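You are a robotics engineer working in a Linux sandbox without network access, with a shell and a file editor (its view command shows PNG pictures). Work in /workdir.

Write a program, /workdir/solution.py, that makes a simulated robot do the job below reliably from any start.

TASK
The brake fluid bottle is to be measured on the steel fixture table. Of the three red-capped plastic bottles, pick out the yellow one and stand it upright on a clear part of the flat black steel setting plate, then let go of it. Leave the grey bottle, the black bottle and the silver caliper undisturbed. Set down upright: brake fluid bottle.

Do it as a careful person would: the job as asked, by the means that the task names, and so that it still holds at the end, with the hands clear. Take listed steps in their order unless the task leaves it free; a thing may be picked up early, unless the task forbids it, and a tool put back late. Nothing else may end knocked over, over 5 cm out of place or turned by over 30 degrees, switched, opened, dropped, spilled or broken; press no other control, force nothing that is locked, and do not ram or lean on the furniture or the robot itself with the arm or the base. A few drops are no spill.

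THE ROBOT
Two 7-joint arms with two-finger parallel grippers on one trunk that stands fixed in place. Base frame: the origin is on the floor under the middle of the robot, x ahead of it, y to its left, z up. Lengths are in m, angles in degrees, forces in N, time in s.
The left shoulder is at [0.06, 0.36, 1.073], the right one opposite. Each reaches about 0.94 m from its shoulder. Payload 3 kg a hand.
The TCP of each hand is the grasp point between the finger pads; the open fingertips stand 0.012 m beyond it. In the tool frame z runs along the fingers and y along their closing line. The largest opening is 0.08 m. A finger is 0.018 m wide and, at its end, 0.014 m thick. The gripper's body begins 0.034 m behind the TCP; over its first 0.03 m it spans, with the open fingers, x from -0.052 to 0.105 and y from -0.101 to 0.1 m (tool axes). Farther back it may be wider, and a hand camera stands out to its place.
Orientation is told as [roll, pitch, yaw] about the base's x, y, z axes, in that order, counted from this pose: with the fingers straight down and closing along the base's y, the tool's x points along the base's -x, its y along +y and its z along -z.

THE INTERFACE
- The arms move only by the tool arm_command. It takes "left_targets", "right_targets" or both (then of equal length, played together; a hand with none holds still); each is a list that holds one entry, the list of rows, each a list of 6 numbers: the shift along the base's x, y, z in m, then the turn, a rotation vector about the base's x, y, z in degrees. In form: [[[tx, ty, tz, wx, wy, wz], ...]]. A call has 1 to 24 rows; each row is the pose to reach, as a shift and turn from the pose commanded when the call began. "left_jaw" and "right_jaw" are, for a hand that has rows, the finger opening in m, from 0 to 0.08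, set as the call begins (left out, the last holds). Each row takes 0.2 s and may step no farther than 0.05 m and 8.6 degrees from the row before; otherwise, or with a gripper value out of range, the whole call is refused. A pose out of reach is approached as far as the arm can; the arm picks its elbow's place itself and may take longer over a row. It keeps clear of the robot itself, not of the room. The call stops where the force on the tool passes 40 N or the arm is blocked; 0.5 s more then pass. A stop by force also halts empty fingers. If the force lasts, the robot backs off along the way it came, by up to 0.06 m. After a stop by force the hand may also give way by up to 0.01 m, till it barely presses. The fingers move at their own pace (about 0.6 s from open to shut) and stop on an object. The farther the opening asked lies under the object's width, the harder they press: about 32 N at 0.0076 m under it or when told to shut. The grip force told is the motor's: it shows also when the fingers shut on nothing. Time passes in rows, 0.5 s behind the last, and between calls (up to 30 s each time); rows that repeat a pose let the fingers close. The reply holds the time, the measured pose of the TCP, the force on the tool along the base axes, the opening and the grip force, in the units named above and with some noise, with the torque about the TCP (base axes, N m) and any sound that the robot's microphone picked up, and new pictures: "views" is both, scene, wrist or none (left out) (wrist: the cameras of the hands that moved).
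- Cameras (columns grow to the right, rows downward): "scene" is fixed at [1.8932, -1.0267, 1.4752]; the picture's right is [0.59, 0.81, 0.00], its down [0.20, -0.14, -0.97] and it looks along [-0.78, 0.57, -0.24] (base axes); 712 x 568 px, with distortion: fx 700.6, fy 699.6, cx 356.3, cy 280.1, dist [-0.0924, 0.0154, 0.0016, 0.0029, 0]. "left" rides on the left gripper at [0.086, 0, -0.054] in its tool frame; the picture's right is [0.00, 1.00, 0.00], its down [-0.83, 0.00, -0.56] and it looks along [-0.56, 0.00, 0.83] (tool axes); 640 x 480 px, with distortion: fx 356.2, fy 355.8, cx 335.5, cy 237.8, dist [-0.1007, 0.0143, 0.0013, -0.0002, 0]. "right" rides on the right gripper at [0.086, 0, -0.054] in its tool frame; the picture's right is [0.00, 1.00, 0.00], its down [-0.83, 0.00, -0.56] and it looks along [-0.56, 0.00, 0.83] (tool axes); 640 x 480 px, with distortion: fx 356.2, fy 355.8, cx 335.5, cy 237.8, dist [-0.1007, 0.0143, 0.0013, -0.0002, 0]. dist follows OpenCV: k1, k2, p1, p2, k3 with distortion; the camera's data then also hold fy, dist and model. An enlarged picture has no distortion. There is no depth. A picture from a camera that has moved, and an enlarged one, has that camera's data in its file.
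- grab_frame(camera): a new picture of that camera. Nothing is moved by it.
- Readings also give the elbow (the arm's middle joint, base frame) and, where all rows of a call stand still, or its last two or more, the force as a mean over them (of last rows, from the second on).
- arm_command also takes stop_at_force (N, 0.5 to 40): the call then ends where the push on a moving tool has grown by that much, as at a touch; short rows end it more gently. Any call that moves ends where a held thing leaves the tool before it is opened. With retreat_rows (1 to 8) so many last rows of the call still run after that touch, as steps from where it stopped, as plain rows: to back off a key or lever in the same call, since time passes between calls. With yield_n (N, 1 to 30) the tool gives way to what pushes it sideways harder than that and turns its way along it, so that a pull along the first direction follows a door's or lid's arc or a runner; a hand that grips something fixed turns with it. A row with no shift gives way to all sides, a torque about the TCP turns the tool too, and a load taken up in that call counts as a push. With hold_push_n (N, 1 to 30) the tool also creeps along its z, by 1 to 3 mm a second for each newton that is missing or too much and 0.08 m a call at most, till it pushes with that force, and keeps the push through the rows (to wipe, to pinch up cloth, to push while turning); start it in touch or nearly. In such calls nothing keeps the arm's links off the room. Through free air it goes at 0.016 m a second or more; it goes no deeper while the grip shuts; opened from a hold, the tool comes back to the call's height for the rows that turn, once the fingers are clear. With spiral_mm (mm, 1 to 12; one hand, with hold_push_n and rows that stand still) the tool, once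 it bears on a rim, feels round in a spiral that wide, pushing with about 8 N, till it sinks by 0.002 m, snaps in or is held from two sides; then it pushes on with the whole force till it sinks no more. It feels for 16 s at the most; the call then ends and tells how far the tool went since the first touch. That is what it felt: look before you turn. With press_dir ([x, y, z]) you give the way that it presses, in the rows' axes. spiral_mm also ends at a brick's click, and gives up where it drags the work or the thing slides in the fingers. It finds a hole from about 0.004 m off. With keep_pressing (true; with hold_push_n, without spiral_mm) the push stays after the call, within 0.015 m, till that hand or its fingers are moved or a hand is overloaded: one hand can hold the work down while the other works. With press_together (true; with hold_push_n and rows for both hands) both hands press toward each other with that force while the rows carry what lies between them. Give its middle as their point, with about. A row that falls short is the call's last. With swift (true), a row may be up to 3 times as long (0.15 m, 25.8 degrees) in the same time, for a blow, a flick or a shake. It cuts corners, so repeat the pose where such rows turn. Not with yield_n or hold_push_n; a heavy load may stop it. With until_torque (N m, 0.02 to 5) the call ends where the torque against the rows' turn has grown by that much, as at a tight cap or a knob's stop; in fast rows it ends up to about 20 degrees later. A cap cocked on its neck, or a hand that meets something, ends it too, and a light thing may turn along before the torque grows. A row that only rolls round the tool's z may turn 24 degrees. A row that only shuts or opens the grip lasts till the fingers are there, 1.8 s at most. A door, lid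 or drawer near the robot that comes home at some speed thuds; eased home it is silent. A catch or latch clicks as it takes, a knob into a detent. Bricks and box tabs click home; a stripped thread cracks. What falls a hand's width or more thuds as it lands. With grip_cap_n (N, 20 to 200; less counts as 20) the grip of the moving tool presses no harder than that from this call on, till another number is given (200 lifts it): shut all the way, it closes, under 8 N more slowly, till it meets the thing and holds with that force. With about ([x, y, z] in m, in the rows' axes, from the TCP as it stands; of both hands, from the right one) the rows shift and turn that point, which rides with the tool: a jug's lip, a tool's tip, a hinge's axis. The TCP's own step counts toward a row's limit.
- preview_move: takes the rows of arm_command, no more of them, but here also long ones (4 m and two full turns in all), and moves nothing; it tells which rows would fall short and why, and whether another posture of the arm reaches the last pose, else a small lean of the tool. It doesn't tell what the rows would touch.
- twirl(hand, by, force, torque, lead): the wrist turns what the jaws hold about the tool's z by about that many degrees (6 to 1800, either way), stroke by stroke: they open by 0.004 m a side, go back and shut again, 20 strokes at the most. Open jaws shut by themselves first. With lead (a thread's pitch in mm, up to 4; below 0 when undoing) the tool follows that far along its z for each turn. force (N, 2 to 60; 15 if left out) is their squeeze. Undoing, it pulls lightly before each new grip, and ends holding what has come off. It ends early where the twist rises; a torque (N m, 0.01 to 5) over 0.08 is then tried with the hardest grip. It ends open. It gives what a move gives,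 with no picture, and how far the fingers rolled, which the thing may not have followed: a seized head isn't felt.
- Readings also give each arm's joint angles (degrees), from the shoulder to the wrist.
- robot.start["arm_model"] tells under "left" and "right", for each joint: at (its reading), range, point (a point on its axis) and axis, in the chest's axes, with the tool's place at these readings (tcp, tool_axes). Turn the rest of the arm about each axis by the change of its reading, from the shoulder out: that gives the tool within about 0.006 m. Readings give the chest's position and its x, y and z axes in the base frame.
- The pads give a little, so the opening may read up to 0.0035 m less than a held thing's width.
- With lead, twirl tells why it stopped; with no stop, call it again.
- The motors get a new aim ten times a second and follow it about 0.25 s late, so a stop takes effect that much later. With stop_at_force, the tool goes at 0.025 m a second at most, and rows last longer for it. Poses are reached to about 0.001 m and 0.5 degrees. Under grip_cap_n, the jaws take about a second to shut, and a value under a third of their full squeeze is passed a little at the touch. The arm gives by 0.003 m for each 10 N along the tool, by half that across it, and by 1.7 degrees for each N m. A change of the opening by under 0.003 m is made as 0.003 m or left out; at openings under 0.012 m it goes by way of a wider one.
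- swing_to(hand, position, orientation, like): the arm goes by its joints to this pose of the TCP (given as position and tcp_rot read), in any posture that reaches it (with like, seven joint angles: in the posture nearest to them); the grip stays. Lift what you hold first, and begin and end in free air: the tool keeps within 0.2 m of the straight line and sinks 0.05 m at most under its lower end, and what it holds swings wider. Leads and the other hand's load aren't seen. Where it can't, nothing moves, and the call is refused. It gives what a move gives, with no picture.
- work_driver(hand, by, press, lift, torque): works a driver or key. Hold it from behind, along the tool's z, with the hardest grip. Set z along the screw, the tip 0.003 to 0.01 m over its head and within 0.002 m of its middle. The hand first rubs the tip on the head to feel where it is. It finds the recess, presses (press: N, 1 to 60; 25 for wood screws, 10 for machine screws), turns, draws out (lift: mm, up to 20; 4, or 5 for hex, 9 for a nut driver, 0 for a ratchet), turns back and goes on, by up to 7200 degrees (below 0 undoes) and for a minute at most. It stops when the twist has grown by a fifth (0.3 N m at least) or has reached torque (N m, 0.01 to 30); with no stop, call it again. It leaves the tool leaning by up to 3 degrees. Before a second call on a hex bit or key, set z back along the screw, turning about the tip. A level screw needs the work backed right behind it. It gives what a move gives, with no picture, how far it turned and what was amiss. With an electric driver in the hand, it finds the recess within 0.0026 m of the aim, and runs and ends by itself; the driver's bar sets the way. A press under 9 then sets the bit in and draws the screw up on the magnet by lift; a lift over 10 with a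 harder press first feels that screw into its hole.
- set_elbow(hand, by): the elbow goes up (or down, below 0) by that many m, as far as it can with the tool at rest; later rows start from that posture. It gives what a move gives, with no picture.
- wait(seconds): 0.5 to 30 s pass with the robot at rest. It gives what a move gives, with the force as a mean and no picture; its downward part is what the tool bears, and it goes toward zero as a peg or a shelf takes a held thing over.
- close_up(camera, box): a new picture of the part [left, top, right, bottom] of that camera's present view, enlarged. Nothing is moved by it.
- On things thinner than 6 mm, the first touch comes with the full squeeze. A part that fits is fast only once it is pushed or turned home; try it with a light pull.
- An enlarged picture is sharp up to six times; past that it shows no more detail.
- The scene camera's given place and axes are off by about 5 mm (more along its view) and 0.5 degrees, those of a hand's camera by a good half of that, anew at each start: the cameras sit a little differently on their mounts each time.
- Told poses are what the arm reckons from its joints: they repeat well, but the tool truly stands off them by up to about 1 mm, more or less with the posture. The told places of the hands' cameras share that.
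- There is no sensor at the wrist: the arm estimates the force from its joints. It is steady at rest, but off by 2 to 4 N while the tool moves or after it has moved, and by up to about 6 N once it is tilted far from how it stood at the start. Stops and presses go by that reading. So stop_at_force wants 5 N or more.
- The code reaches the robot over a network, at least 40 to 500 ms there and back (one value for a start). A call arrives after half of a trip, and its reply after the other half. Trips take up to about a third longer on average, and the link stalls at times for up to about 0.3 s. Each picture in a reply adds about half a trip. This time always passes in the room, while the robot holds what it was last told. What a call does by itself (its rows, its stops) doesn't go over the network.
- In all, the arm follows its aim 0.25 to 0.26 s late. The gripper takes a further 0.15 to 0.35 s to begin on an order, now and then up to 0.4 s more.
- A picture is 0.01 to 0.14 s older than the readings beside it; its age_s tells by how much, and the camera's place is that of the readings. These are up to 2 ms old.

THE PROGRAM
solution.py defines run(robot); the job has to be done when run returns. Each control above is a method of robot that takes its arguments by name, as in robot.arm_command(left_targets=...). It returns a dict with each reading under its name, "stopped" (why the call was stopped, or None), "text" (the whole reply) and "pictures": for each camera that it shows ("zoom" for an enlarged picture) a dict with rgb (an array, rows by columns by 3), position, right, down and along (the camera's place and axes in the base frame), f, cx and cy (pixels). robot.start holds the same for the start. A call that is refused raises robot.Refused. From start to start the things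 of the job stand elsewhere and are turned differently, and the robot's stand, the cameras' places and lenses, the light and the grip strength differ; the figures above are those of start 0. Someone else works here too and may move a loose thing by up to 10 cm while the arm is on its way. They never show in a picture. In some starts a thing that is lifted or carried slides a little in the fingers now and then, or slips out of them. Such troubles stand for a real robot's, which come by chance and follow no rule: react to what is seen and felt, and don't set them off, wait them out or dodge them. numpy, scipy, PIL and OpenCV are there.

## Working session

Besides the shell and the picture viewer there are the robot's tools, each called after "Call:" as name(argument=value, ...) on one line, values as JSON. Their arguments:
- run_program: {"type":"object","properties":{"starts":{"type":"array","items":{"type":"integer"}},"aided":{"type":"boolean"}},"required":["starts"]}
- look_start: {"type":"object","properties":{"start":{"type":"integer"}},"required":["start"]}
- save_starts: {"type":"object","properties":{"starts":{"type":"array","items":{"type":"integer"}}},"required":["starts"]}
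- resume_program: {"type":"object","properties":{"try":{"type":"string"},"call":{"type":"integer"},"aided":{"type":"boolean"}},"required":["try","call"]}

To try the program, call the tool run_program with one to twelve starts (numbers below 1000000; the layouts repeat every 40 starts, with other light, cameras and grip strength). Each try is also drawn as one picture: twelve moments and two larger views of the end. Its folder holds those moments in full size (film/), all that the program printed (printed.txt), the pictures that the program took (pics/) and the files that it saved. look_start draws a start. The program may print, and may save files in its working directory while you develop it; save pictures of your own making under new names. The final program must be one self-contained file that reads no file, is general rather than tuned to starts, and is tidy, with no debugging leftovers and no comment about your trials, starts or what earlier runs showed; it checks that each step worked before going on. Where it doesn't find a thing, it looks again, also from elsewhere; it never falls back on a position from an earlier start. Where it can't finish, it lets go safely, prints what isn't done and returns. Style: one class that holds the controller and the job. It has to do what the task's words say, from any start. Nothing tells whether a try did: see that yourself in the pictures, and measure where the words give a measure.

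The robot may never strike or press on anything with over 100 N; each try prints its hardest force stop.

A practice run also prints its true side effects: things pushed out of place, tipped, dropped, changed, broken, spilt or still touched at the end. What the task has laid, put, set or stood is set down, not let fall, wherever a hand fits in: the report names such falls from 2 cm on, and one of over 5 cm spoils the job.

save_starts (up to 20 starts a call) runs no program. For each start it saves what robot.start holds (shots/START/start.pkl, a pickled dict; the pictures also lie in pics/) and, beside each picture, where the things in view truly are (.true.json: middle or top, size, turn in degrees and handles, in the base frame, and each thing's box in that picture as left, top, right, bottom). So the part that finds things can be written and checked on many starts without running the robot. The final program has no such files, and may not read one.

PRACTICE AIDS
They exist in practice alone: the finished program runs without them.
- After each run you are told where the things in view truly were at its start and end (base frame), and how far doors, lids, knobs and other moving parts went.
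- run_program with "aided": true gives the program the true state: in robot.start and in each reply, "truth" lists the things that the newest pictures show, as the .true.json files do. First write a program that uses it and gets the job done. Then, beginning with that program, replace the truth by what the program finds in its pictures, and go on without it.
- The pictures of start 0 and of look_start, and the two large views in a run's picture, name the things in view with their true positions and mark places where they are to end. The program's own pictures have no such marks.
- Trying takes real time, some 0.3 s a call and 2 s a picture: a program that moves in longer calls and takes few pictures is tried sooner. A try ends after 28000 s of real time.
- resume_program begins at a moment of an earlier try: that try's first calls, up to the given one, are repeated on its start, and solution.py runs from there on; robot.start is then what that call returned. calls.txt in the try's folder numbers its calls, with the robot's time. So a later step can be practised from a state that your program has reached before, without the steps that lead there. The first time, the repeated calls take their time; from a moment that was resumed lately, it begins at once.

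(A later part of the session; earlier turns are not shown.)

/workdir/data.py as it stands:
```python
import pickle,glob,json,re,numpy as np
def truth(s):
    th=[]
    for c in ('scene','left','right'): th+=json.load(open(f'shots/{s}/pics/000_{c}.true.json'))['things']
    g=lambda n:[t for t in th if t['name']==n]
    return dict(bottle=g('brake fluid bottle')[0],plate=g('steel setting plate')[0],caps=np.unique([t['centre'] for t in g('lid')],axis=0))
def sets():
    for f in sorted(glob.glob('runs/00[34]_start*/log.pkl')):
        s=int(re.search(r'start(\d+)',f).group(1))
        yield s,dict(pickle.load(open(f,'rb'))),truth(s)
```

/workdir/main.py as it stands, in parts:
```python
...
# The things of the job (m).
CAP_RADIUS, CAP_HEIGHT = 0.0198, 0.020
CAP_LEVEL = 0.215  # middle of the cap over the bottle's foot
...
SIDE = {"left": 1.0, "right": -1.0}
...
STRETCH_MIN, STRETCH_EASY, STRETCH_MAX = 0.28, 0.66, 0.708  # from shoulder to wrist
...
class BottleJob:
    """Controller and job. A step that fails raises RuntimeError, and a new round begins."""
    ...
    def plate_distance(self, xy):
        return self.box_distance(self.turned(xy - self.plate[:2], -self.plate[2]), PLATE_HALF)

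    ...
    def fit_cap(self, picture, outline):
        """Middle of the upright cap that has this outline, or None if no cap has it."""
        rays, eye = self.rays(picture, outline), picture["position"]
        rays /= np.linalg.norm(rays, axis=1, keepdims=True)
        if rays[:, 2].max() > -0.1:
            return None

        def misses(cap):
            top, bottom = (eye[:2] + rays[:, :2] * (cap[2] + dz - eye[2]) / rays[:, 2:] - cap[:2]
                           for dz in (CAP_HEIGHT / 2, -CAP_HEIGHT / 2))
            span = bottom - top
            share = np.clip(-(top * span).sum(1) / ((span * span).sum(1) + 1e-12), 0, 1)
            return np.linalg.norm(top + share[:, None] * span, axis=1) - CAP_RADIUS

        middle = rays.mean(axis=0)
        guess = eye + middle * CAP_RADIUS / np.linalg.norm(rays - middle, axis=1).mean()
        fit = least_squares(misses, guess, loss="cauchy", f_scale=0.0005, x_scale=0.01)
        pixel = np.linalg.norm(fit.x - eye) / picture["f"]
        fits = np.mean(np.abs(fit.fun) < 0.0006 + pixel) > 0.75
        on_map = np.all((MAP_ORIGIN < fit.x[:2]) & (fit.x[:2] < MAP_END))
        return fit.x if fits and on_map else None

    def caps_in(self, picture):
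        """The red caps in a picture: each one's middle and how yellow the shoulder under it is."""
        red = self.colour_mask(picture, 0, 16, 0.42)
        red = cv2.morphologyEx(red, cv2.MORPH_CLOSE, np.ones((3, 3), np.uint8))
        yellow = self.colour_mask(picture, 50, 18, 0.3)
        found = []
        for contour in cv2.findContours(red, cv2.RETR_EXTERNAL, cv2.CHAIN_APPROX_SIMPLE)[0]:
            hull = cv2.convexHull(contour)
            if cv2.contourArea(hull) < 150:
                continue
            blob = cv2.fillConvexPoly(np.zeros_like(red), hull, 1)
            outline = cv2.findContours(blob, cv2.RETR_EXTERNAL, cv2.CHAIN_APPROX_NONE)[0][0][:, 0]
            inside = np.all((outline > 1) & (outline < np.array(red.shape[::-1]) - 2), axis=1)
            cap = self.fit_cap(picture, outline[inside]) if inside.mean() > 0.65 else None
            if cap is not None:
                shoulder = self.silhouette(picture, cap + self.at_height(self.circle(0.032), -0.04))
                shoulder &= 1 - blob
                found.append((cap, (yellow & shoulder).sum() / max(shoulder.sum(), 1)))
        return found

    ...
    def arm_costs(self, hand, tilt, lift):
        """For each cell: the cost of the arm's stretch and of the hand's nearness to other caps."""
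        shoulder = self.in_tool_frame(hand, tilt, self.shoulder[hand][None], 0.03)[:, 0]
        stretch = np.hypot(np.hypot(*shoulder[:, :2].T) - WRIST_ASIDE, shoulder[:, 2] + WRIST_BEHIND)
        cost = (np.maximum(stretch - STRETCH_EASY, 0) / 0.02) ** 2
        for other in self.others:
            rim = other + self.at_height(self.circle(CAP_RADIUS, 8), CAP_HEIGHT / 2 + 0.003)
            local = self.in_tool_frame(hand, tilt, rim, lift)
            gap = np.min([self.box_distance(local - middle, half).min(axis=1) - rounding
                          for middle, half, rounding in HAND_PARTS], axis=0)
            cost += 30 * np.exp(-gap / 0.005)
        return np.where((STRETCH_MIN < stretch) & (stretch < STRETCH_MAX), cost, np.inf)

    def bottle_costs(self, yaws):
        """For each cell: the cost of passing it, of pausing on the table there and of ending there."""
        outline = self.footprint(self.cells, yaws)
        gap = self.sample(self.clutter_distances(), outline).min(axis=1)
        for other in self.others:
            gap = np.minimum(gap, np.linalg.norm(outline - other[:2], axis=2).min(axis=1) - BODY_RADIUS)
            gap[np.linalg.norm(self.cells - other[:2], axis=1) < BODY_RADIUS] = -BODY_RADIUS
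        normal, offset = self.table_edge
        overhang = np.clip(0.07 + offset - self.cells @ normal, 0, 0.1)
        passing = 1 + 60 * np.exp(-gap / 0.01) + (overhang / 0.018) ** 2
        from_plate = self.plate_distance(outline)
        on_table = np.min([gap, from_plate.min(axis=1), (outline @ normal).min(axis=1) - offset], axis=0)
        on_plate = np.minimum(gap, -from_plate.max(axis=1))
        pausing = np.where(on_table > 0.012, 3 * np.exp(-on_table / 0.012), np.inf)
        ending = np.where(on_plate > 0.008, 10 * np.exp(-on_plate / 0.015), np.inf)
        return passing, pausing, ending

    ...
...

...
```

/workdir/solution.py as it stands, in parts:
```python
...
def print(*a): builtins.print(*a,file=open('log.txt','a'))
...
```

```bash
            ending = np.min([self.bottle_costs(yaw)[2] for yaw in (0.0, 45.0, 90.0, 135.0)], axis=0)
        if not np.isfinite(ending).any():
            raise RuntimeError("the plate has no clear part that is large enough")
        ending -= ending.min()
        onward = np.min([self.spread(passing + moving[grip], ending + standing[grip])[0] + standing[grip]
                         for grip in standing], axis=0)
        here = np.argmin(np.linalg.norm(self.cells - self.cap[:2], axis=1))
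        best_cost, best = np.inf, None
        for hand, tilt in grips:
            turn = self.heading(hand, self.cells) - self.heading(hand, self.cap[:2])
            passing, pausing, ending = self.bottle_costs(self.yaw + turn)
            initial = np.where(np.arange(len(self.cells)) == here, standing[hand, tilt], np.inf)
            cost, before = self.spread(passing + moving[hand, tilt], initial)
            if np.isfinite(ending).any():
                ending -= ending.min()
            pausing = 0.1 * pausing if stop_soon else pausing + RELAY_COST + onward
            cost += np.minimum(ending, pausing) + standing[hand, tilt]
            if cost.min() < best_cost:
                best_cost, best = cost.min(), (hand, tilt, self.trace(before, np.argmin(cost)))
        if best is None:
            raise RuntimeError("no arm has a way from the bottle to the plate")
        return best

    def trace(self, before, cell):
        """The smoothed route from the bottle to this cell."""
        chain = [cell]
        while before[chain[-1]] < len(self.cells):
            chain.append(before[chain[-1]])
        route = np.vstack([self.cap[:2], self.cells[chain[-2::-1]]])
        padded = np.pad(route, ((6, 6), (0, 0)), mode="edge")
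        return ndimage.gaussian_filter1d(padded, 1.5, axis=0, mode="nearest")

    # -------------------------------------------------------------------- motion

    def pose(self, hand):
        turn = Rotation.from_euler("xyz", self.readings[f"{hand}_tcp_rot"], degrees=True)
        return np.array(self.readings[f"{hand}_position"]), turn * FINGERS_DOWN

    def look(self, hand):
        """A new picture of a hand's camera, with the corners of the fingers that show in it."""
        picture = dict(self.robot.grab_frame(camera=hand)["pictures"][hand])
        position, rotation = self.pose(hand)
        inner = self.readings[f"{hand}_finger_gap"] / 2 - 0.003
        corners = np.array([(x, inner + y, z) for x in (-0.014, 0.014)
                            for y, z in ((0, 0.015), (0.021, 0.015), (0, -0.04), (0.04, -0.04))])
        picture["fingers"] = [position + rotation.apply(corners * [1, way, 1]) for way in (-1, 1)]
        return picture

    def move(self, routes, step=0.04, **options):
        """Take hands through lists of poses (of equal length), easing in and out; tell why it stopped."""
        routes = {hand: [self.commanded[hand]] + poses for hand, poses in routes.items()}
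        lengths = np.max([[max(np.linalg.norm(q - p) / step, np.degrees((s * r.inv()).magnitude()) / 8, 1e-6)
                           for (p, r), (q, s) in zip(poses, poses[1:])] for poses in routes.values()], axis=0)
        marks = np.concatenate([[0.0], np.cumsum(lengths)])
        count = int(np.ceil(marks[-1])) + 2
        speed = np.minimum(3, np.minimum(np.arange(count) + 1, count - np.arange(count)))
        progress = np.interp(np.cumsum(speed) / speed.sum() * marks[-1], marks, np.arange(len(marks)))
        for part in np.array_split(progress, -(-count // 24)):
            stopped = self.command({hand: [self.between(poses, at) for at in part]
                                    for hand, poses in routes.items()}, **options)
            if stopped:
                return stopped
        return None

    @staticmethod
    def between(poses, at):
        index = min(int(at), len(poses) - 2)
        (p, r), (q, s), share = poses[index], poses[index + 1], at - index
        return p + share * (q - p), Rotation.from_rotvec(share * (s * r.inv()).as_rotvec()) * r

    def command(self, poses, **options):
        """One call with these poses as its rows; tell why it stopped or fell short, if it did."""
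        for hand, rows in poses.items():
            position, rotation = self.commanded[hand]
            options[f"{hand}_targets"] = [[
                np.concatenate([p - position, (r * rotation.inv()).as_rotvec(degrees=True)]).tolist()
                for p, r in rows]]
        self.readings.update(self.robot.arm_command(**options))
        stopped = self.readings["stopped"]
        for hand, rows in poses.items():
            if not stopped and np.linalg.norm(self.pose(hand)[0] - rows[-1][0]) > 0.008:
                stopped = f"the {hand} hand fell short"
        for hand, rows in poses.items():
            self.commanded[hand] = self.pose(hand) if stopped else rows[-1]
        return stopped

    def go(self, routes, **options):
        """A move that has to arrive."""
        stopped = self.move(routes, **options)
        if stopped:
            raise RuntimeError(stopped)

    def shifted(self, hand, shift):
        position, rotation = self.commanded[hand]
        return {hand: [(position + shift, rotation)]}

    def set_jaw(self, hand, opening):
        self.command({hand: [self.commanded[hand]] * 5}, **{f"{hand}_jaw": opening})
        return self.readings[f"{hand}_finger_gap"]

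    def load(self, hand):
        """The downward force on the tool at rest."""
        self.readings.update(self.robot.wait(seconds=0.5))
        return -self.readings[f"{hand}_ft_force"][2]

    def view_pose(self, hand, viewpoint):
        position = np.array(viewpoint) * [1, SIDE[hand], 1]
        return position, self.orientation(hand, position[:2], 55.0)

    def raise_hands(self, viewpoint):
        """Rise clear of the bottles and turn the cameras onto the table."""
        routes = {}
        for hand in SIDE:
            position, rotation = self.commanded[hand]
            goal = self.view_pose(hand, viewpoint)
            rise = np.clip(goal[0][2] - position[2], 0, 0.07)
            clear = (position + rise * (UP - 0.4 * rotation.apply(UP) * [1, 1, 0]), rotation)
            halfway = self.between([clear, goal], 0.5)
            if self.readings[f"{hand}_joint angles"][6] > -90:
                halfway = halfway[0], self.orientation(hand, halfway[0][:2], 25.0, spin=90.0)
            routes[hand] = [clear, halfway, goal]
        self.go(routes)

    # ------------------------------------------------------------------- the job

    def survey(self):
        """Find all things afresh, from more viewpoints where the first does not show them."""
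        pictures = []
        for viewpoint in VIEWPOINTS:
            self.raise_hands(viewpoint)
            pictures += [self.look(hand) for hand in SIDE]
            self.plate = None
            if not self.find_bottles(pictures):
                missing = "no upright yellow bottle is to be seen"
            elif len(self.others) < 2 and viewpoint != VIEWPOINTS[-1]:
                missing = "another bottle is not to be seen"
            elif not self.find_plate(pictures):
                missing = "the setting plate is not to be seen"
            else:
                self.find_clutter(pictures)
                self.find_table_edge(pictures)
                return
        raise RuntimeError(missing)

    def stands_on_plate(self):
        outline = self.footprint(self.cap[:2], self.yaw)
        return (self.plate_distance(outline).max() < 0
                and self.sample(self.clutter_distances(), outline).min() > 0.003
                and abs(self.cap[2] - CAP_LEVEL - PLATE_HEIGHT - self.table_z) < 0.025)

    def cap_near(self, picture, place, within):
        caps = [cap for cap, _ in self.caps_in(picture) if np.linalg.norm(cap - place) < within]
        return min(caps, key=lambda cap: np.linalg.norm(cap - place), default=None)

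    def pick(self, hand, tilt):
        """Come down on the cap, looking again at each height, then grip it and lift the bottle."""
        for height, options in ((HOVER, {}), (0.035, {"step": 0.012}), (0.0, {"step": 0.005, "stop_at_force": 9})):
            rotation = self.orientation(hand, self.cap[:2], tilt)
            self.go({hand: [(self.cap + (height - 0.002) * UP, rotation)]}, **options)
            picture = self.look(hand)
            cap = self.cap_near(picture, self.cap, 0.03 if height == HOVER else 0.008)
            if cap is None:
                raise RuntimeError("the bottle is no longer where it was seen")
            self.cap = cap
            if height == HOVER:
                self.yaw = self.find_yaw([picture])
        if abs(self.set_jaw(hand, 0.0) - 2 * CAP_RADIUS) > 0.005:
            raise RuntimeError("the fingers did not shut on the cap")
        position = self.pose(hand)[0]
        cap = self.cap_near(self.look(hand), position, 0.015)
        if cap is None:
            raise RuntimeError("the cap is not between the fingers")
        self.holder, self.tilt, self.slide = hand, tilt, 0.0
        self.grip_z = position[2] - PLATE_HEIGHT * (self.plate_distance(position[:2]) < 0)
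        self.grip_yaw = self.yaw - self.heading(hand, position[:2])
        self.grip_depth = cap[2] - position[2]
        self.go({hand: [self.carry_pose(self.commanded[hand][0][:2])]}, step=0.006)

    def carry_pose(self, xy):
        """The pose that holds the bottle just over the table, or over the plate when near it."""
        outline = self.footprint(xy, self.grip_yaw + self.heading(self.holder, xy))
        step_up = np.interp(self.plate_distance(outline).min(), [0.02, 0.045], [PLATE_HEIGHT, 0.0])
        z = self.grip_z + self.slide + CARRY_LIFT + step_up
        return np.append(xy, z), self.orientation(self.holder, xy, self.tilt)

    def holds(self):
        return abs(self.readings[f"{self.holder}_finger_gap"] - 2 * CAP_RADIUS) < 0.008

    def check_carry(self):
        """See how the bottle sits in the fingers and whether anything around has been moved."""
        pictures = {hand: self.look(hand) for hand in SIDE}
        position = self.pose(self.holder)[0]
        cap = self.cap_near(pictures[self.holder], position, 0.035)
        if cap is None or not self.holds():
            raise RuntimeError("the bottle has slipped from the fingers")
        self.slide = self.grip_depth - (cap[2] - position[2])
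        self.cap = np.append(self.commanded[self.holder][0][:2], cap[2])
        self.yaw = self.grip_yaw + self.heading(self.holder, position[:2])
        self.follow_others(pictures.values())
        self.find_plate(pictures.values())
        self.find_clutter([pictures[self.holder]])

    def carry(self):
        """Carry the bottle in stages to where it is to be set down."""
        for _ in range(20):
            self.check_carry()
            hand, _, route = self.plan([(self.holder, self.tilt)], stop_soon=self.slide > SLIDE_LIMIT)
            along = np.cumsum(np.linalg.norm(np.diff(route, axis=0), axis=1))
            if along[-1] < 0.015:
                return
            stage = along[-1] / np.ceil(along[-1] / STAGE_LENGTH)
            self.go({hand: [self.carry_pose(xy) for xy in route[1:][along <= stage + 1e-6]]}, step=0.016)
        raise RuntimeError("the way to the plate keeps changing")

    def set_down(self):
        """Lower the bottle until what is under it takes its weight."""
        hand = self.holder
        hanging = self.load(hand)
        for _ in range(4):
            depth = self.commanded[hand][0][2] - (self.grip_z - 0.006)
            self.move(self.shifted(hand, -depth * UP), step=0.0025, stop_at_force=6)
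            self.move(self.shifted(hand, -0.0015 * UP))
            if not self.holds() or hanging - self.load(hand) > 4:
                return
        raise RuntimeError("nothing takes the bottle's weight")

    def let_go(self):
        """Open the fingers, after setting down what they still hold."""
        if self.holder and self.holds():
            self.set_down()
        self.holder = None
        for hand in SIDE:
            if self.readings[f"{hand}_finger_gap"] < OPEN - 0.005 and self.set_jaw(hand, OPEN) < OPEN - 0.005:
                raise RuntimeError(f"the {hand} fingers did not open")

    def run(self):
        trouble = "the bottle has not reached the plate"
        for _ in range(MAX_ROUNDS):
            try:
                self.let_go()
                self.survey()
                if self.stands_on_plate():
                    print("Done: the brake fluid bottle stands upright on a clear part of the plate.")
                    return
                hand, tilt, _ = self.plan([(hand, tilt) for hand in SIDE for tilt in TILTS])
                self.pick(hand, tilt)
                self.carry()
            except (RuntimeError, self.robot.Refused) as error:
                trouble = str(error)
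                print(f"Starting over: {trouble}")
        try:
            self.let_go()
            self.raise_hands(VIEWPOINTS[0])
        except (RuntimeError, self.robot.Refused) as error:
            print(f"The hands are not clear: {error}")
        print(f"Not done: the brake fluid bottle is not known to stand on the plate ({trouble}).")


def run(robot):
    BottleJob(robot).run()
E
cat > t2.py <<'E'
import numpy as np,pickle,time,cv2,sys
from data import *
import main as M
class Rb: pass
def job(s):
    r=Rb(); r.start=pickle.load(open(f'shots/{s}/start.pkl','rb')); return M.BottleJob(r),r
def pics(j,r,o):
    j.readings.update(o); r.grab_frame=lambda camera:o
    return [j.look(h) for h in M.SIDE if h in o['pictures']]
def draw(j,P,routes=()):
    col,vis=j.top_view(P,j.table_z+0.018); im=np.clip((np.exp(col)-12)*1.5*(0.4+0.6*vis[...,None]),0,255).astype(np.uint8).copy()
    im[j.clutter]=(255,0,255)
    px=lambda xy:((np.array(xy)-M.MAP_ORIGIN)/M.FINE)[...,::-1].round().astype(np.int32)
    cv2.polylines(im,[px(j.plate[:2]+j.turned(np.array([[1,1],[1,-1],[-1,-1],[-1,1]])*M.PLATE_HALF,j.plate[2]))],True,(0,255,0))
    cv2.polylines(im,[px(j.footprint(j.cap[:2],j.yaw))],True,(255,255,0))
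    for o in j.others: cv2.polylines(im,[px(j.footprint(o[:2],None))],True,(255,0,0))
    n,d=j.table_edge; t=np.array([-n[1],n[0]]); cv2.polylines(im,[px([n*d+t,n*d-t])],False,(0,255,255))
    for h,rt in routes: cv2.polylines(im,[px(rt)],False,(255,255,255) if h=='left' else (80,160,255),2)
    return im[:,50:520]
if __name__=='__main__':
  np.set_printoptions(precision=1,suppress=True,linewidth=200); ims=[]
  for s,L,T in sets():
    j,r=job(s); P=pics(j,r,L['survey']); t=time.time()
    ok=j.find_bottles(P); 
    ys=[round(float(y),2) for p in P for c,y in j.caps_in(p)]; zs=np.array([c[2]-1.115 for p in P for c,y in j.caps_in(p)])*1e3
    if not ok: print(s,'FAIL',ys,zs); continue
    ok2=j.find_plate(P); j.find_clutter(P); st=j.find_table_edge(P); t1=time.time()-t
    tc=np.r_[T['bottle']['centre'][:2],1.115]; dy=lambda y:(y-T['bottle']['yaw']+90)%180-90
    print(s,'z',zs,'y',ys,'tab %.1f'%((j.table_z-.9)*1e3),'cap',(j.cap-tc)*1e3,'yaw',dy(j.yaw),len(j.others),'plate',(j.plate[:2]-T['plate']['centre'][:2])*1e3,'%.1f sc %.2f'%(j.plate[2],j.plate_score(j.plate_evidence(P),j.plate)),'edge %d'%st)
    im=None; routes=[]; c0,y0=j.cap.copy(),j.yaw; t=time.time(); txt=''
    for k in range(3):
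        h,tl,rt=j.plan([(h,t_) for h in M.SIDE for t_ in M.TILTS]); routes.append((h,rt)); txt+=f' {h}{tl:.0f}'
        j.yaw+=j.heading(h,rt[-1])-j.heading(h,rt[0]); j.cap=np.r_[rt[-1],j.cap[2]]
        if j.stands_on_plate(): break
    fp=j.footprint(j.cap[:2],j.yaw); txt+=' margins %.0f %.0f'%(-1e3*j.plate_distance(fp).max(),1e3*j.sample(j.clutter_distances(),fp).min())
    j.cap,j.yaw=c0,y0; ims.append(draw(j,P[1],routes)); txt+=' t %.1f %.1f'%(t1,time.time()-t)
    for tag in('pre','at','shut'):
        if tag in L:
            p=pics(j,r,L[tag])[0]; c=j.cap_near(p,tc,0.03); txt+=f' {tag} {None if c is None else (c-tc)*1e3}'
            if tag=='pre': j.cap=c; txt+=f' {dy(j.find_yaw([p]))}'
    print('    ',txt)
  while len(ims)%4: ims.append(0*ims[0])
  cv2.imwrite('pics/a.png',np.vstack([np.hstack(ims[i:i+4]) for i in range(0,len(ims),4)])[...,::-1])
E
python3 t2.py
```

```text
1 z [-33.4 -13.3   4.4  -9.7 -24.7] y [0.0, 0.56, 0.0, 0.0, 0.81] tab -3.2 cap [ 3.1  2.4 -0.5] yaw 1.0 2 plate [6.3 4.3] -3.6 sc 0.59 edge 3643
      left58 right45 margins 44 44 t 0.6 4.8 pre [ 0.1  1.3 -5.2] 1.0 at [-0.5  1.3  1.3] shut [-0.6  1.1  1.5]
3 z [ -6.9  -3.7 -12.    3.9  -7.4   9.3] y [0.0, 0.0, 0.83, 0.0, 0.0, 0.9] tab 0.9 cap [-0.8 -1.5  5.2] yaw 1.0 2 plate [ 1.4 -0.2] -4.3 sc 0.72 edge 2540
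      left32 margins 40 36 t 0.6 2.4 pre [ 0.7 -0.2 -4.9] 1.0 at [-0.3  0.3  1. ] shut [-0.4  0.3  0.8]
5 z [-43.6 -24.  -24.6 -15.   12.4   1.5] y [0.84, 0.0, 0.0, 0.73, 0.0, 0.0] tab -5.9 cap [-0.7  3.  -1.4] yaw -11.0 2 plate [1.6 2.2] -4.2 sc 0.48 edge 2708
      right45 margins 52 48 t 0.5 2.2 pre [  3.8   0.6 -10.8] 1.0 at [ 2.8  0.4 -4.5] shut [ 2.7  0.5 -4.1]
9 z [-16.9  -4.2  17.1   1.8  -7.8 -26.9] y [0.78, 0.0, 0.0, 0.0, 0.0, 0.65] tab 6.6 cap [ 2.6 -1.1  7. ] yaw -3.0 2 plate [-0.5 11. ] -4.9 sc 0.58 edge 4777
      right45 margins 47 46 t 0.5 2.3 pre [ 2.8 -3.6 -2.8] 0.0 at [ 2.  -3.7  2.9] shut [ 2.1 -3.4  3.4]
0 z [-50.5 -23.3 -17.8  -0.4  -7.2] y [0.67, 0.0, 0.0, 0.0, 0.0] tab -2.6 cap [ 0.2  2.3 -2.6] yaw 0.0 2 plate [-2.   6.7] -5.6 sc 0.56 edge 4649
      left45 margins 48 57 t 0.5 2.3 pre [ -1.6   2.  -11.6] 0.0
10 z [ -2.4   8.  -14.2  21.2   8.  -15.3] y [0.0, 0.0, 0.84, 0.0, 0.0, 0.91] tab -0.1 cap [0.1 2.4 3. ] yaw 0.0 2 plate [3.5 4. ] -4.1 sc 0.50 edge 3656
      right45 margins 48 53 t 0.5 2.4 pre [ 4.   2.3 -4.2] 0.0
12 z [ -8.3   8.1 -17.   21.4   6.8] y [0.0, 0.0, 0.82, 0.0, 0.0] tab 5.9 cap [-2.3 -2.2  5.9] yaw 0.0 2 plate [1.4 0.4] -4.5 sc 0.62 edge 3571
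      left32 margins 47 46 t 0.5 2.4 pre [ 1.2  0.5 -2. ] 0.0
13 z [-50.1 -30.    6.4 -26.3 -32.4] y [0.0, 0.71, 0.0, 0.0, 0.54] tab -8.8 cap [ 4.5  1.2 -9.5] yaw 3.0 2 plate [4.1 0.4] -4.4 sc 0.50 edge 3801
      right45 margins 49 44 t 0.5 2.3 pre [  0.1   1.6 -10.7] 0.0
14 z [-28.7 -12.2  -1.   14.1  -7.6] y [0.58, 0.0, 0.0, 0.0, 0.0] tab -2.8 cap [ 1.8 -0.9 -2.8] yaw -2.0 2 plate [ 2.2 -2. ] -4.4 sc 0.64 edge 3826
      left58 right32 margins 53 54 t 0.5 4.8 pre [ -0.2  -0.6 -12.2] -2.0
15 z [-14.9  -0.   20.9   6.6  -5.8] y [0.85, 0.0, 0.0, 0.0, 0.0] tab 2.9 cap [0.9 3.2 2.9] yaw 1.0 2 plate [-1.8  5.5] -4.2 sc 0.76 edge 4339
      left58 margins 46 50 t 0.5 2.4 pre [-1.6  2.7 -9.7] 1.0
16 z [-17.6  -8.2   3.   13.1   4.6] y [0.53, 0.0, 0.0, 0.0, 0.0] tab 1.2 cap [3.5 3.  1.2] yaw -2.0 2 plate [1.1 3.2] -4.9 sc 0.56 edge 4392
      left45 margins 52 53 t 0.5 2.3 pre [ 1.8  1.7 -4.6] 1.0
18 z [-29.1  -5.1   4.1 -20.5  15.3   0.7] y [0.83, 0.0, 0.0, 0.83, 0.0, 0.0] tab -0.5 cap [0.4 2.1 1.9] yaw -1.0 2 plate [0.1 1.3] -4.0 sc 0.61 edge 3356
      right58 margins 50 51 t 0.6 2.4 pre [ 0.4  2.8 -5.2] -1.0
2 z [-23.4 -19.9  19.    6.6  -8.4] y [0.77, 0.0, 0.0, 0.0, 0.0] tab 3.0 cap [ 2.7 -1.1  3. ] yaw -1.0 2 plate [1.4 0.4] -3.8 sc 0.57 edge 3954
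      left45 margins 51 54 t 0.5 2.3 pre [-1.2 -0.4 -8.6] -1.0
4 FAIL [0.0, 0.0, 0.0, 0.0] [-17.3   9.7   4.5  -0.9]
7 z [-36.7 -45.  465.9  14.7  -3.4 -44.8] y [0.0, 0.66, 0.01, 0.0, 0.0, 0.5] tab -3.7 cap [ 2.2  3.2 -2. ] yaw -3.0 2 plate [4.  1.5] -3.8 sc 0.53 edge 2672
      right45 margins 48 57 t 0.6 2.4 pre [  1.7   2.  -13.3] -3.0
8 z [-2.2 17.9 -7.2 11.7] y [0.0, 0.0, 0.87, 0.0] tab -1.9 cap [ 6.3 12.2 -1.9] yaw -3.0 2 plate [2.7 1.5] -3.8 sc 0.56 edge 3275
      left58 margins 43 48 t 0.5 2.3 pre [-4.3  4.2 -0.6] 0.0
```

View /workdir/pics/a.png

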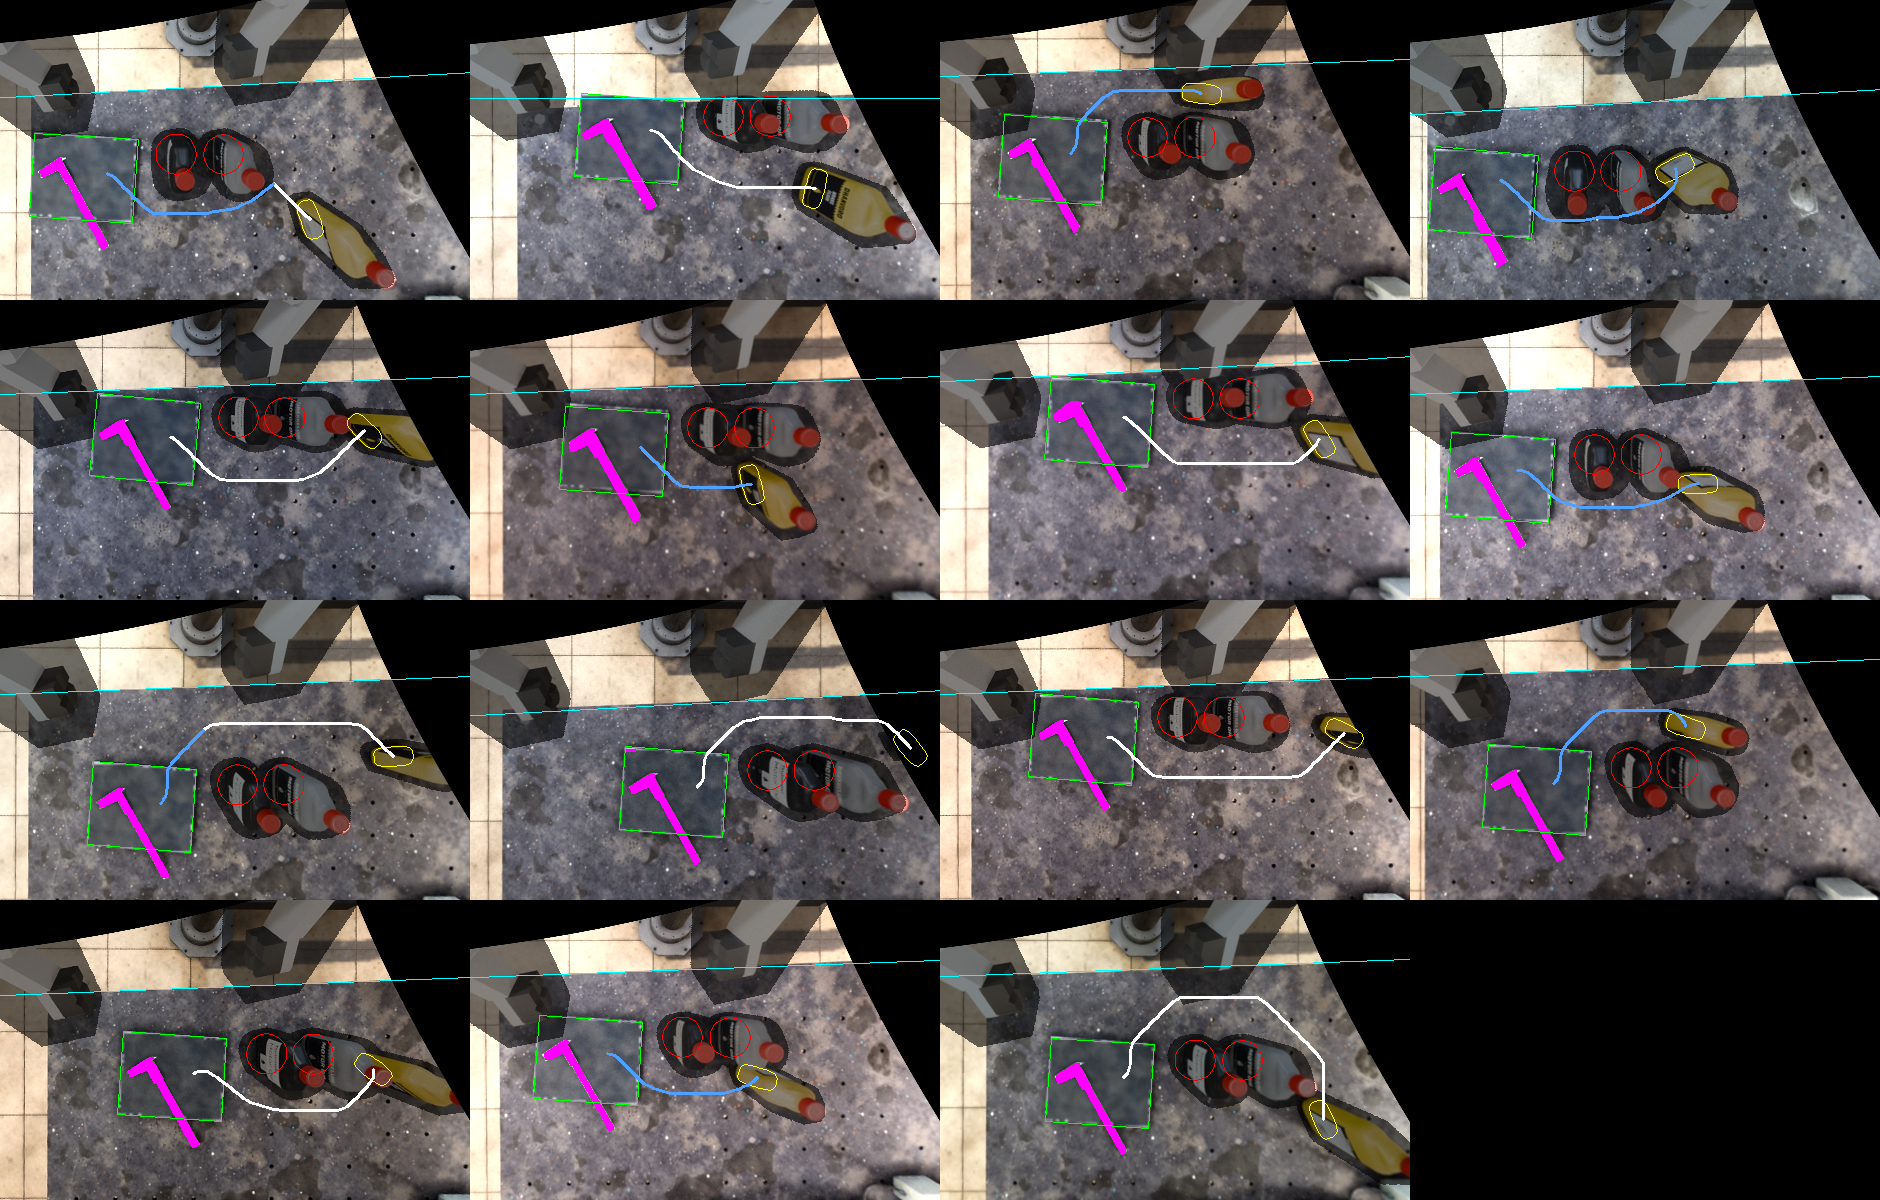

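```bash
cd /workdir; python3 - <<'E'
s=open('main.py').read()
old=s[s.index("        found = []\n        for contour"):s.index("            outline = cv2.findContours(blob")]
new='''        colours = cv2.GaussianBlur(picture["rgb"].astype(np.float32), (0, 0), 0.7)
        redness = colours[..., 0] - colours[..., 1]
        found = []
        for contour in cv2.findContours(red, cv2.RETR_EXTERNAL, cv2.CHAIN_APPROX_SIMPLE)[0]:
            hull = cv2.convexHull(contour)
            if cv2.contourArea(hull) < 150:
                continue
            around = cv2.dilate(cv2.fillConvexPoly(np.zeros_like(red), hull, 1), np.ones((7, 7))) > 0
            half_red = around & (redness > 0.5 * np.median(redness[around & (red > 0)]))
            hull = cv2.convexHull(cv2.findNonZero(half_red.astype(np.uint8)))
            blob = cv2.fillConvexPoly(np.zeros_like(red), hull, 1)
'''
s=s.replace(old,new)
s=s.replace("""        cost = (np.maximum(stretch - STRETCH_EASY, 0) / 0.02) ** 2
""","""        cost = (np.maximum(stretch - STRETCH_EASY, 0) / 0.02) ** 2 + (tilt / 60) ** 4
""")
s=s.replace("""        passing = 1 + 60 * np.exp(-gap / 0.01) + (overhang / 0.018) ** 2
        from_plate = self.plate_distance(outline)
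""","""        from_plate = self.plate_distance(outline)
        over_rim = (from_plate.min(axis=1) < 0.005) & (self.plate_distance(self.cells) > -0.025)
        passing = 1 + 60 * np.exp(-gap / 0.01) + (overhang / 0.018) ** 2 + 3 * over_rim
""")
open('main.py','w').write(s)
E
python3 t2.py | cut -c1-190; python3 - <<'E'
import pickle
from PIL import Image
W=Image.new('RGB',(480*3,360))
for c,(s,t,h) in enumerate(((4,'survey','left'),(4,'survey','right'),(7,'survey','right'))):
    L=dict(pickle.load(open(f'runs/004_start{s}/log.pkl','rb')))
    W.paste(Image.fromarray(L[t]['pictures'][h]['rgb']).resize((480,360)),(480*c,0))
W.save('pics/b.png')
E
```

```text
1 z [ -4.6  -4.  -16.7 -17.6   1.2] y [0.0, 0.59, 0.0, 0.0, 0.85] tab -2.5 cap [ 2.3  2.7 -1.7] yaw -2.0 2 plate [6.2 4.7] -3.5 sc 0.58 edge 3636
      left45 right45 margins 42 43 t 0.6 4.8 pre [ 0.1  1.6 -2.8] 1.0 at [-0.3  1.2  1.3] shut [-0.4  1.   1.4]
3 z [-15.    8.3  -0.1  -7.   -7.4 -23.3] y [0.0, 0.0, 0.9, 0.0, 0.0, 0.93] tab 1.0 cap [-0.6 -1.1  0.9] yaw -2.0 2 plate [ 1.4 -0.1] -4.3 sc 0.72 edge 2544
      left32 margins 39 37 t 0.5 2.4 pre [ 0.6 -0.  -2.5] 1.0 at [-0.1  0.2  0.7] shut [-0.2  0.3  0.4]
5 z [ -4.4 -11.9  -3.5  -5.3  -8.5  -8.5] y [0.89, 0.0, 0.0, 0.76, 0.0, 0.0] tab -5.1 cap [-0.5  2.7 -3.6] yaw -8.0 2 plate [1.7 2.4] -4.2 sc 0.49 edge 2709
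      right20 margins 51 46 t 0.5 2.4 pre [ 3.8  0.8 -7.9] 1.0 at [ 3.1  0.4 -4.6] shut [ 2.9  0.4 -4.7]
9 z [  5.    4.9  14.2  -9.5 -16.7   0.5] y [0.84, 0.0, 0.0, 0.0, 0.0, 0.73] tab 7.2 cap [ 2.  -0.8  5.6] yaw -3.0 2 plate [-0.9 11.4] -5.1 sc 0.58 edge 4770
      right32 margins 48 46 t 0.5 2.3 pre [ 2.9 -3.3 -0.2] 0.0 at [ 2.3 -3.6  3.1] shut [ 2.3 -3.4  3. ]
0 z [-21.4 -28.    0.3 466.5 -16.3 -10.9] y [0.7, 0.0, 0.0, 0.01, 0.0, 0.0] tab -2.4 cap [ 0.1  1.9 -2.4] yaw 0.0 2 plate [-2.3  6.8] -5.4 sc 0.56 edge 4648
      left32 margins 48 57 t 0.5 2.3 pre [ -1.4   2.1 -10.8] 0.0
10 z [-15.9  -2.1  -3.1  -2.3  -8.1  10.7] y [0.0, 0.0, 0.95, 0.0, 0.0, 0.99] tab -1.0 cap [ 0.6  2.9 -1.1] yaw 0.0 2 plate [3.8 4.1] -4.3 sc 0.49 edge 3658
      left45 margins 46 51 t 0.5 2.4 pre [ 4.1  2.3 -2.8] 0.0
12 z [-19.3   5.6  -4.6   4.1  -6.8] y [0.0, 0.0, 0.91, 0.0, 0.0] tab 5.6 cap [-2.1 -3.5  5.6] yaw 0.0 2 plate [1.6 0.7] -4.5 sc 0.62 edge 3577
      left20 margins 47 46 t 0.5 2.3 pre [ 1.3  0.6 -0.6] 0.0
13 z [-15.6 -14.8 465.5 -14.2 -23.    4.9] y [0.0, 0.78, 0.01, 0.0, 0.0, 0.6] tab -7.3 cap [ 2.7  0.9 -8.7] yaw 0.0 2 plate [3.4 0.7] -4.3 sc 0.50 edge 3795
      right45 margins 50 45 t 0.6 2.4 pre [ 0.3  1.7 -9.3] 0.0
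14 z [ -7.2 -22.7  -1.9  -2.5   3.7] y [0.66, 0.0, 0.0, 0.0, 0.0] tab -2.6 cap [-0.3 -2.  -2.6] yaw 4.0 2 plate [ 1.8 -2. ] -4.3 sc 0.64 edge 3823
      left20 right32 margins 51 52 t 0.5 4.6 pre [  0.   -0.3 -10.7] -2.0
15 z [  3.9 -17.1  -0.7  13.2  -6.6] y [0.92, 0.0, 0.0, 0.0, 0.0] tab 2.7 cap [0.5 0.5 2.7] yaw 1.0 2 plate [-1.7  5.5] -4.2 sc 0.76 edge 4338
      left45 margins 46 50 t 0.5 2.3 pre [-1.1  2.6 -6.3] 1.0
16 z [ -5.1 -14.4  -2.8  -9.3  -5.6] y [0.58, 0.0, 0.0, 0.0, 0.0] tab 0.8 cap [4.2 1.6 0.8] yaw 1.0 2 plate [1.3 2.5] -5.2 sc 0.55 edge 4394
      left45 margins 51 56 t 0.5 2.2 pre [ 2.2  1.8 -2.3] 1.0
18 z [-12.3 -12.2  -0.8  -2.4  -6.3  -4.3] y [0.94, 0.0, 0.0, 0.88, 0.0, 0.0] tab -1.1 cap [ 0.4  2.2 -1.1] yaw -1.0 2 plate [0.9 1.4] -4.4 sc 0.60 edge 3350
      right20 margins 49 51 t 0.5 2.4 pre [ 0.7  2.7 -3.6] -1.0
2 z [ -8.3 -27.3   2.8  -3.2  11.5] y [0.9, 0.0, 0.0, 0.0, 0.01] tab 4.0 cap [-0.4 -2.4  4. ] yaw -1.0 2 plate [0.8 0.5] -3.7 sc 0.58 edge 3946
      left45 margins 51 54 t 0.5 2.3 pre [-0.7 -0.5 -5.8] -1.0
4 FAIL [0.0, 0.0, 0.0, 0.0] [-23.   -1.  -11.  -12.3]
7 z [-8.5 -7.4  1.3 -3.6 -6.9] y [0.0, 0.76, 0.0, 0.0, 0.54] tab -3.3 cap [ 0.8  3.2 -1.7] yaw 3.0 2 plate [3.8 1.5] -3.9 sc 0.54 edge 2667
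      right45 margins 46 53 t 0.5 2.3 pre [ 2.3  1.7 -9.4] -3.0
8 z [-16.7   1.8   4.2   7.1 -30.2 -22.5] y [0.0, 0.0, 0.9, 0.0, 0.0, 1.0] tab -3.0 cap [ 8.3 13.2 -6.7] yaw 0.0 2 plate [3.2 1.6] -3.7 sc 0.56 edge 3291
      left45 right20 margins 43 44 t 0.5 4.8 pre [-4.1  3.8  1.3] 0.0
```

View /workdir/pics/b.png

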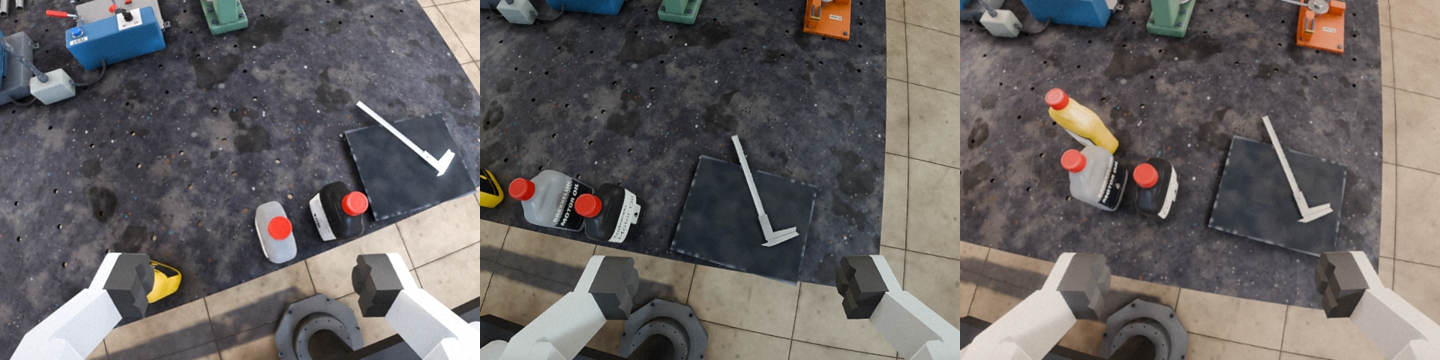

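```bash
cd /workdir; python3 - <<'E'
s=open('main.py').read()
s=s.replace("CAP_RADIUS, CAP_HEIGHT = 0.0198, 0.020","CAP_RADIUS, CAP_HEIGHT = 0.0194, 0.020")
s=s.replace("""        pixel = np.linalg.norm(fit.x - eye) / picture["f"]
        fits = np.mean(np.abs(fit.fun) < 0.0006 + pixel) > 0.75
""","""        distance = np.linalg.norm(guess - eye)
        fits = (np.mean(np.abs(fit.fun) < 0.0006 + distance / picture["f"]) > 0.75
                and np.linalg.norm(fit.x - guess) < 0.35 * distance)
""")
open('main.py','w').write(s)
E
cat > devtail.py <<'E'


def run(robot):
    import pickle, time
    f = open('log.txt', 'w'); store = []
    def log(*a): print(*a, file=f, flush=True)
    class Proxy:
        start = robot.start; Refused = robot.Refused
        def __getattr__(self, name):
            def call(**kw):
                o = getattr(robot, name)(**kw)
                if name == 'arm_command':
                    for h in SIDE:
                        if h + '_targets' in kw:
                            log('   mv', h[0], o['t'], len(kw[h + '_targets'][0]), o[h + '_position'], [round(q) for q in o[h + '_joint angles']], 'F', o[h + '_ft_force'], 'g', o[h + '_finger_gap'], o[h + '_finger_force'], (o['stopped'] or '')[:150], [l for l in o['text'].split('\n') if 'sound' in l or 'heard' in l] or '')
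                if name == 'wait': log('   wait', o['left_ft_force'][2], o['right_ft_force'][2])
                for t in o.get('truth', []):
                    if t['name'] == 'brake fluid bottle' and name == 'grab_frame': job.true = (t['centre'], t['yaw'], t['tilt'], t['foot_top_z'][0])
                return o
            return call
    job = BottleJob(Proxy()); job.true = ''
    r = lambda a: None if a is None else np.round(a, 3).tolist()
    def wrap(name):
        fn = getattr(job, name)
        def w(*a, **k):
            try: out = fn(*a, **k)
            except Exception as e:
                log(name, 'RAISED', e, job.true); raise
            if name == 'look': store.append((a[0], out, dict(job.readings, pictures=None), job.true))
            elif name == 'plan': log(' plan', out[0], out[1], r(out[2][-1]), k or '')
            else: log(name, 'cap', r(job.cap), r(job.yaw), 'slide', r(job.slide), 'plate', r(job.plate), 'oth', r([o[:2] for o in job.others]), 'clut', int(job.clutter.sum()), *(('tab', r(job.table_z), r(job.table_edge[1]), len(store)) if name == 'survey' else ()), job.true)
            return out
        setattr(job, name, w)
    for n in ('look', 'survey', 'plan', 'pick', 'check_carry'): wrap(n)
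    try: job.run()
    finally: pickle.dump(store, open('looks.pkl', 'wb'))
E
cat main.py devtail.py > solution.py
```

```text
(no output)
```

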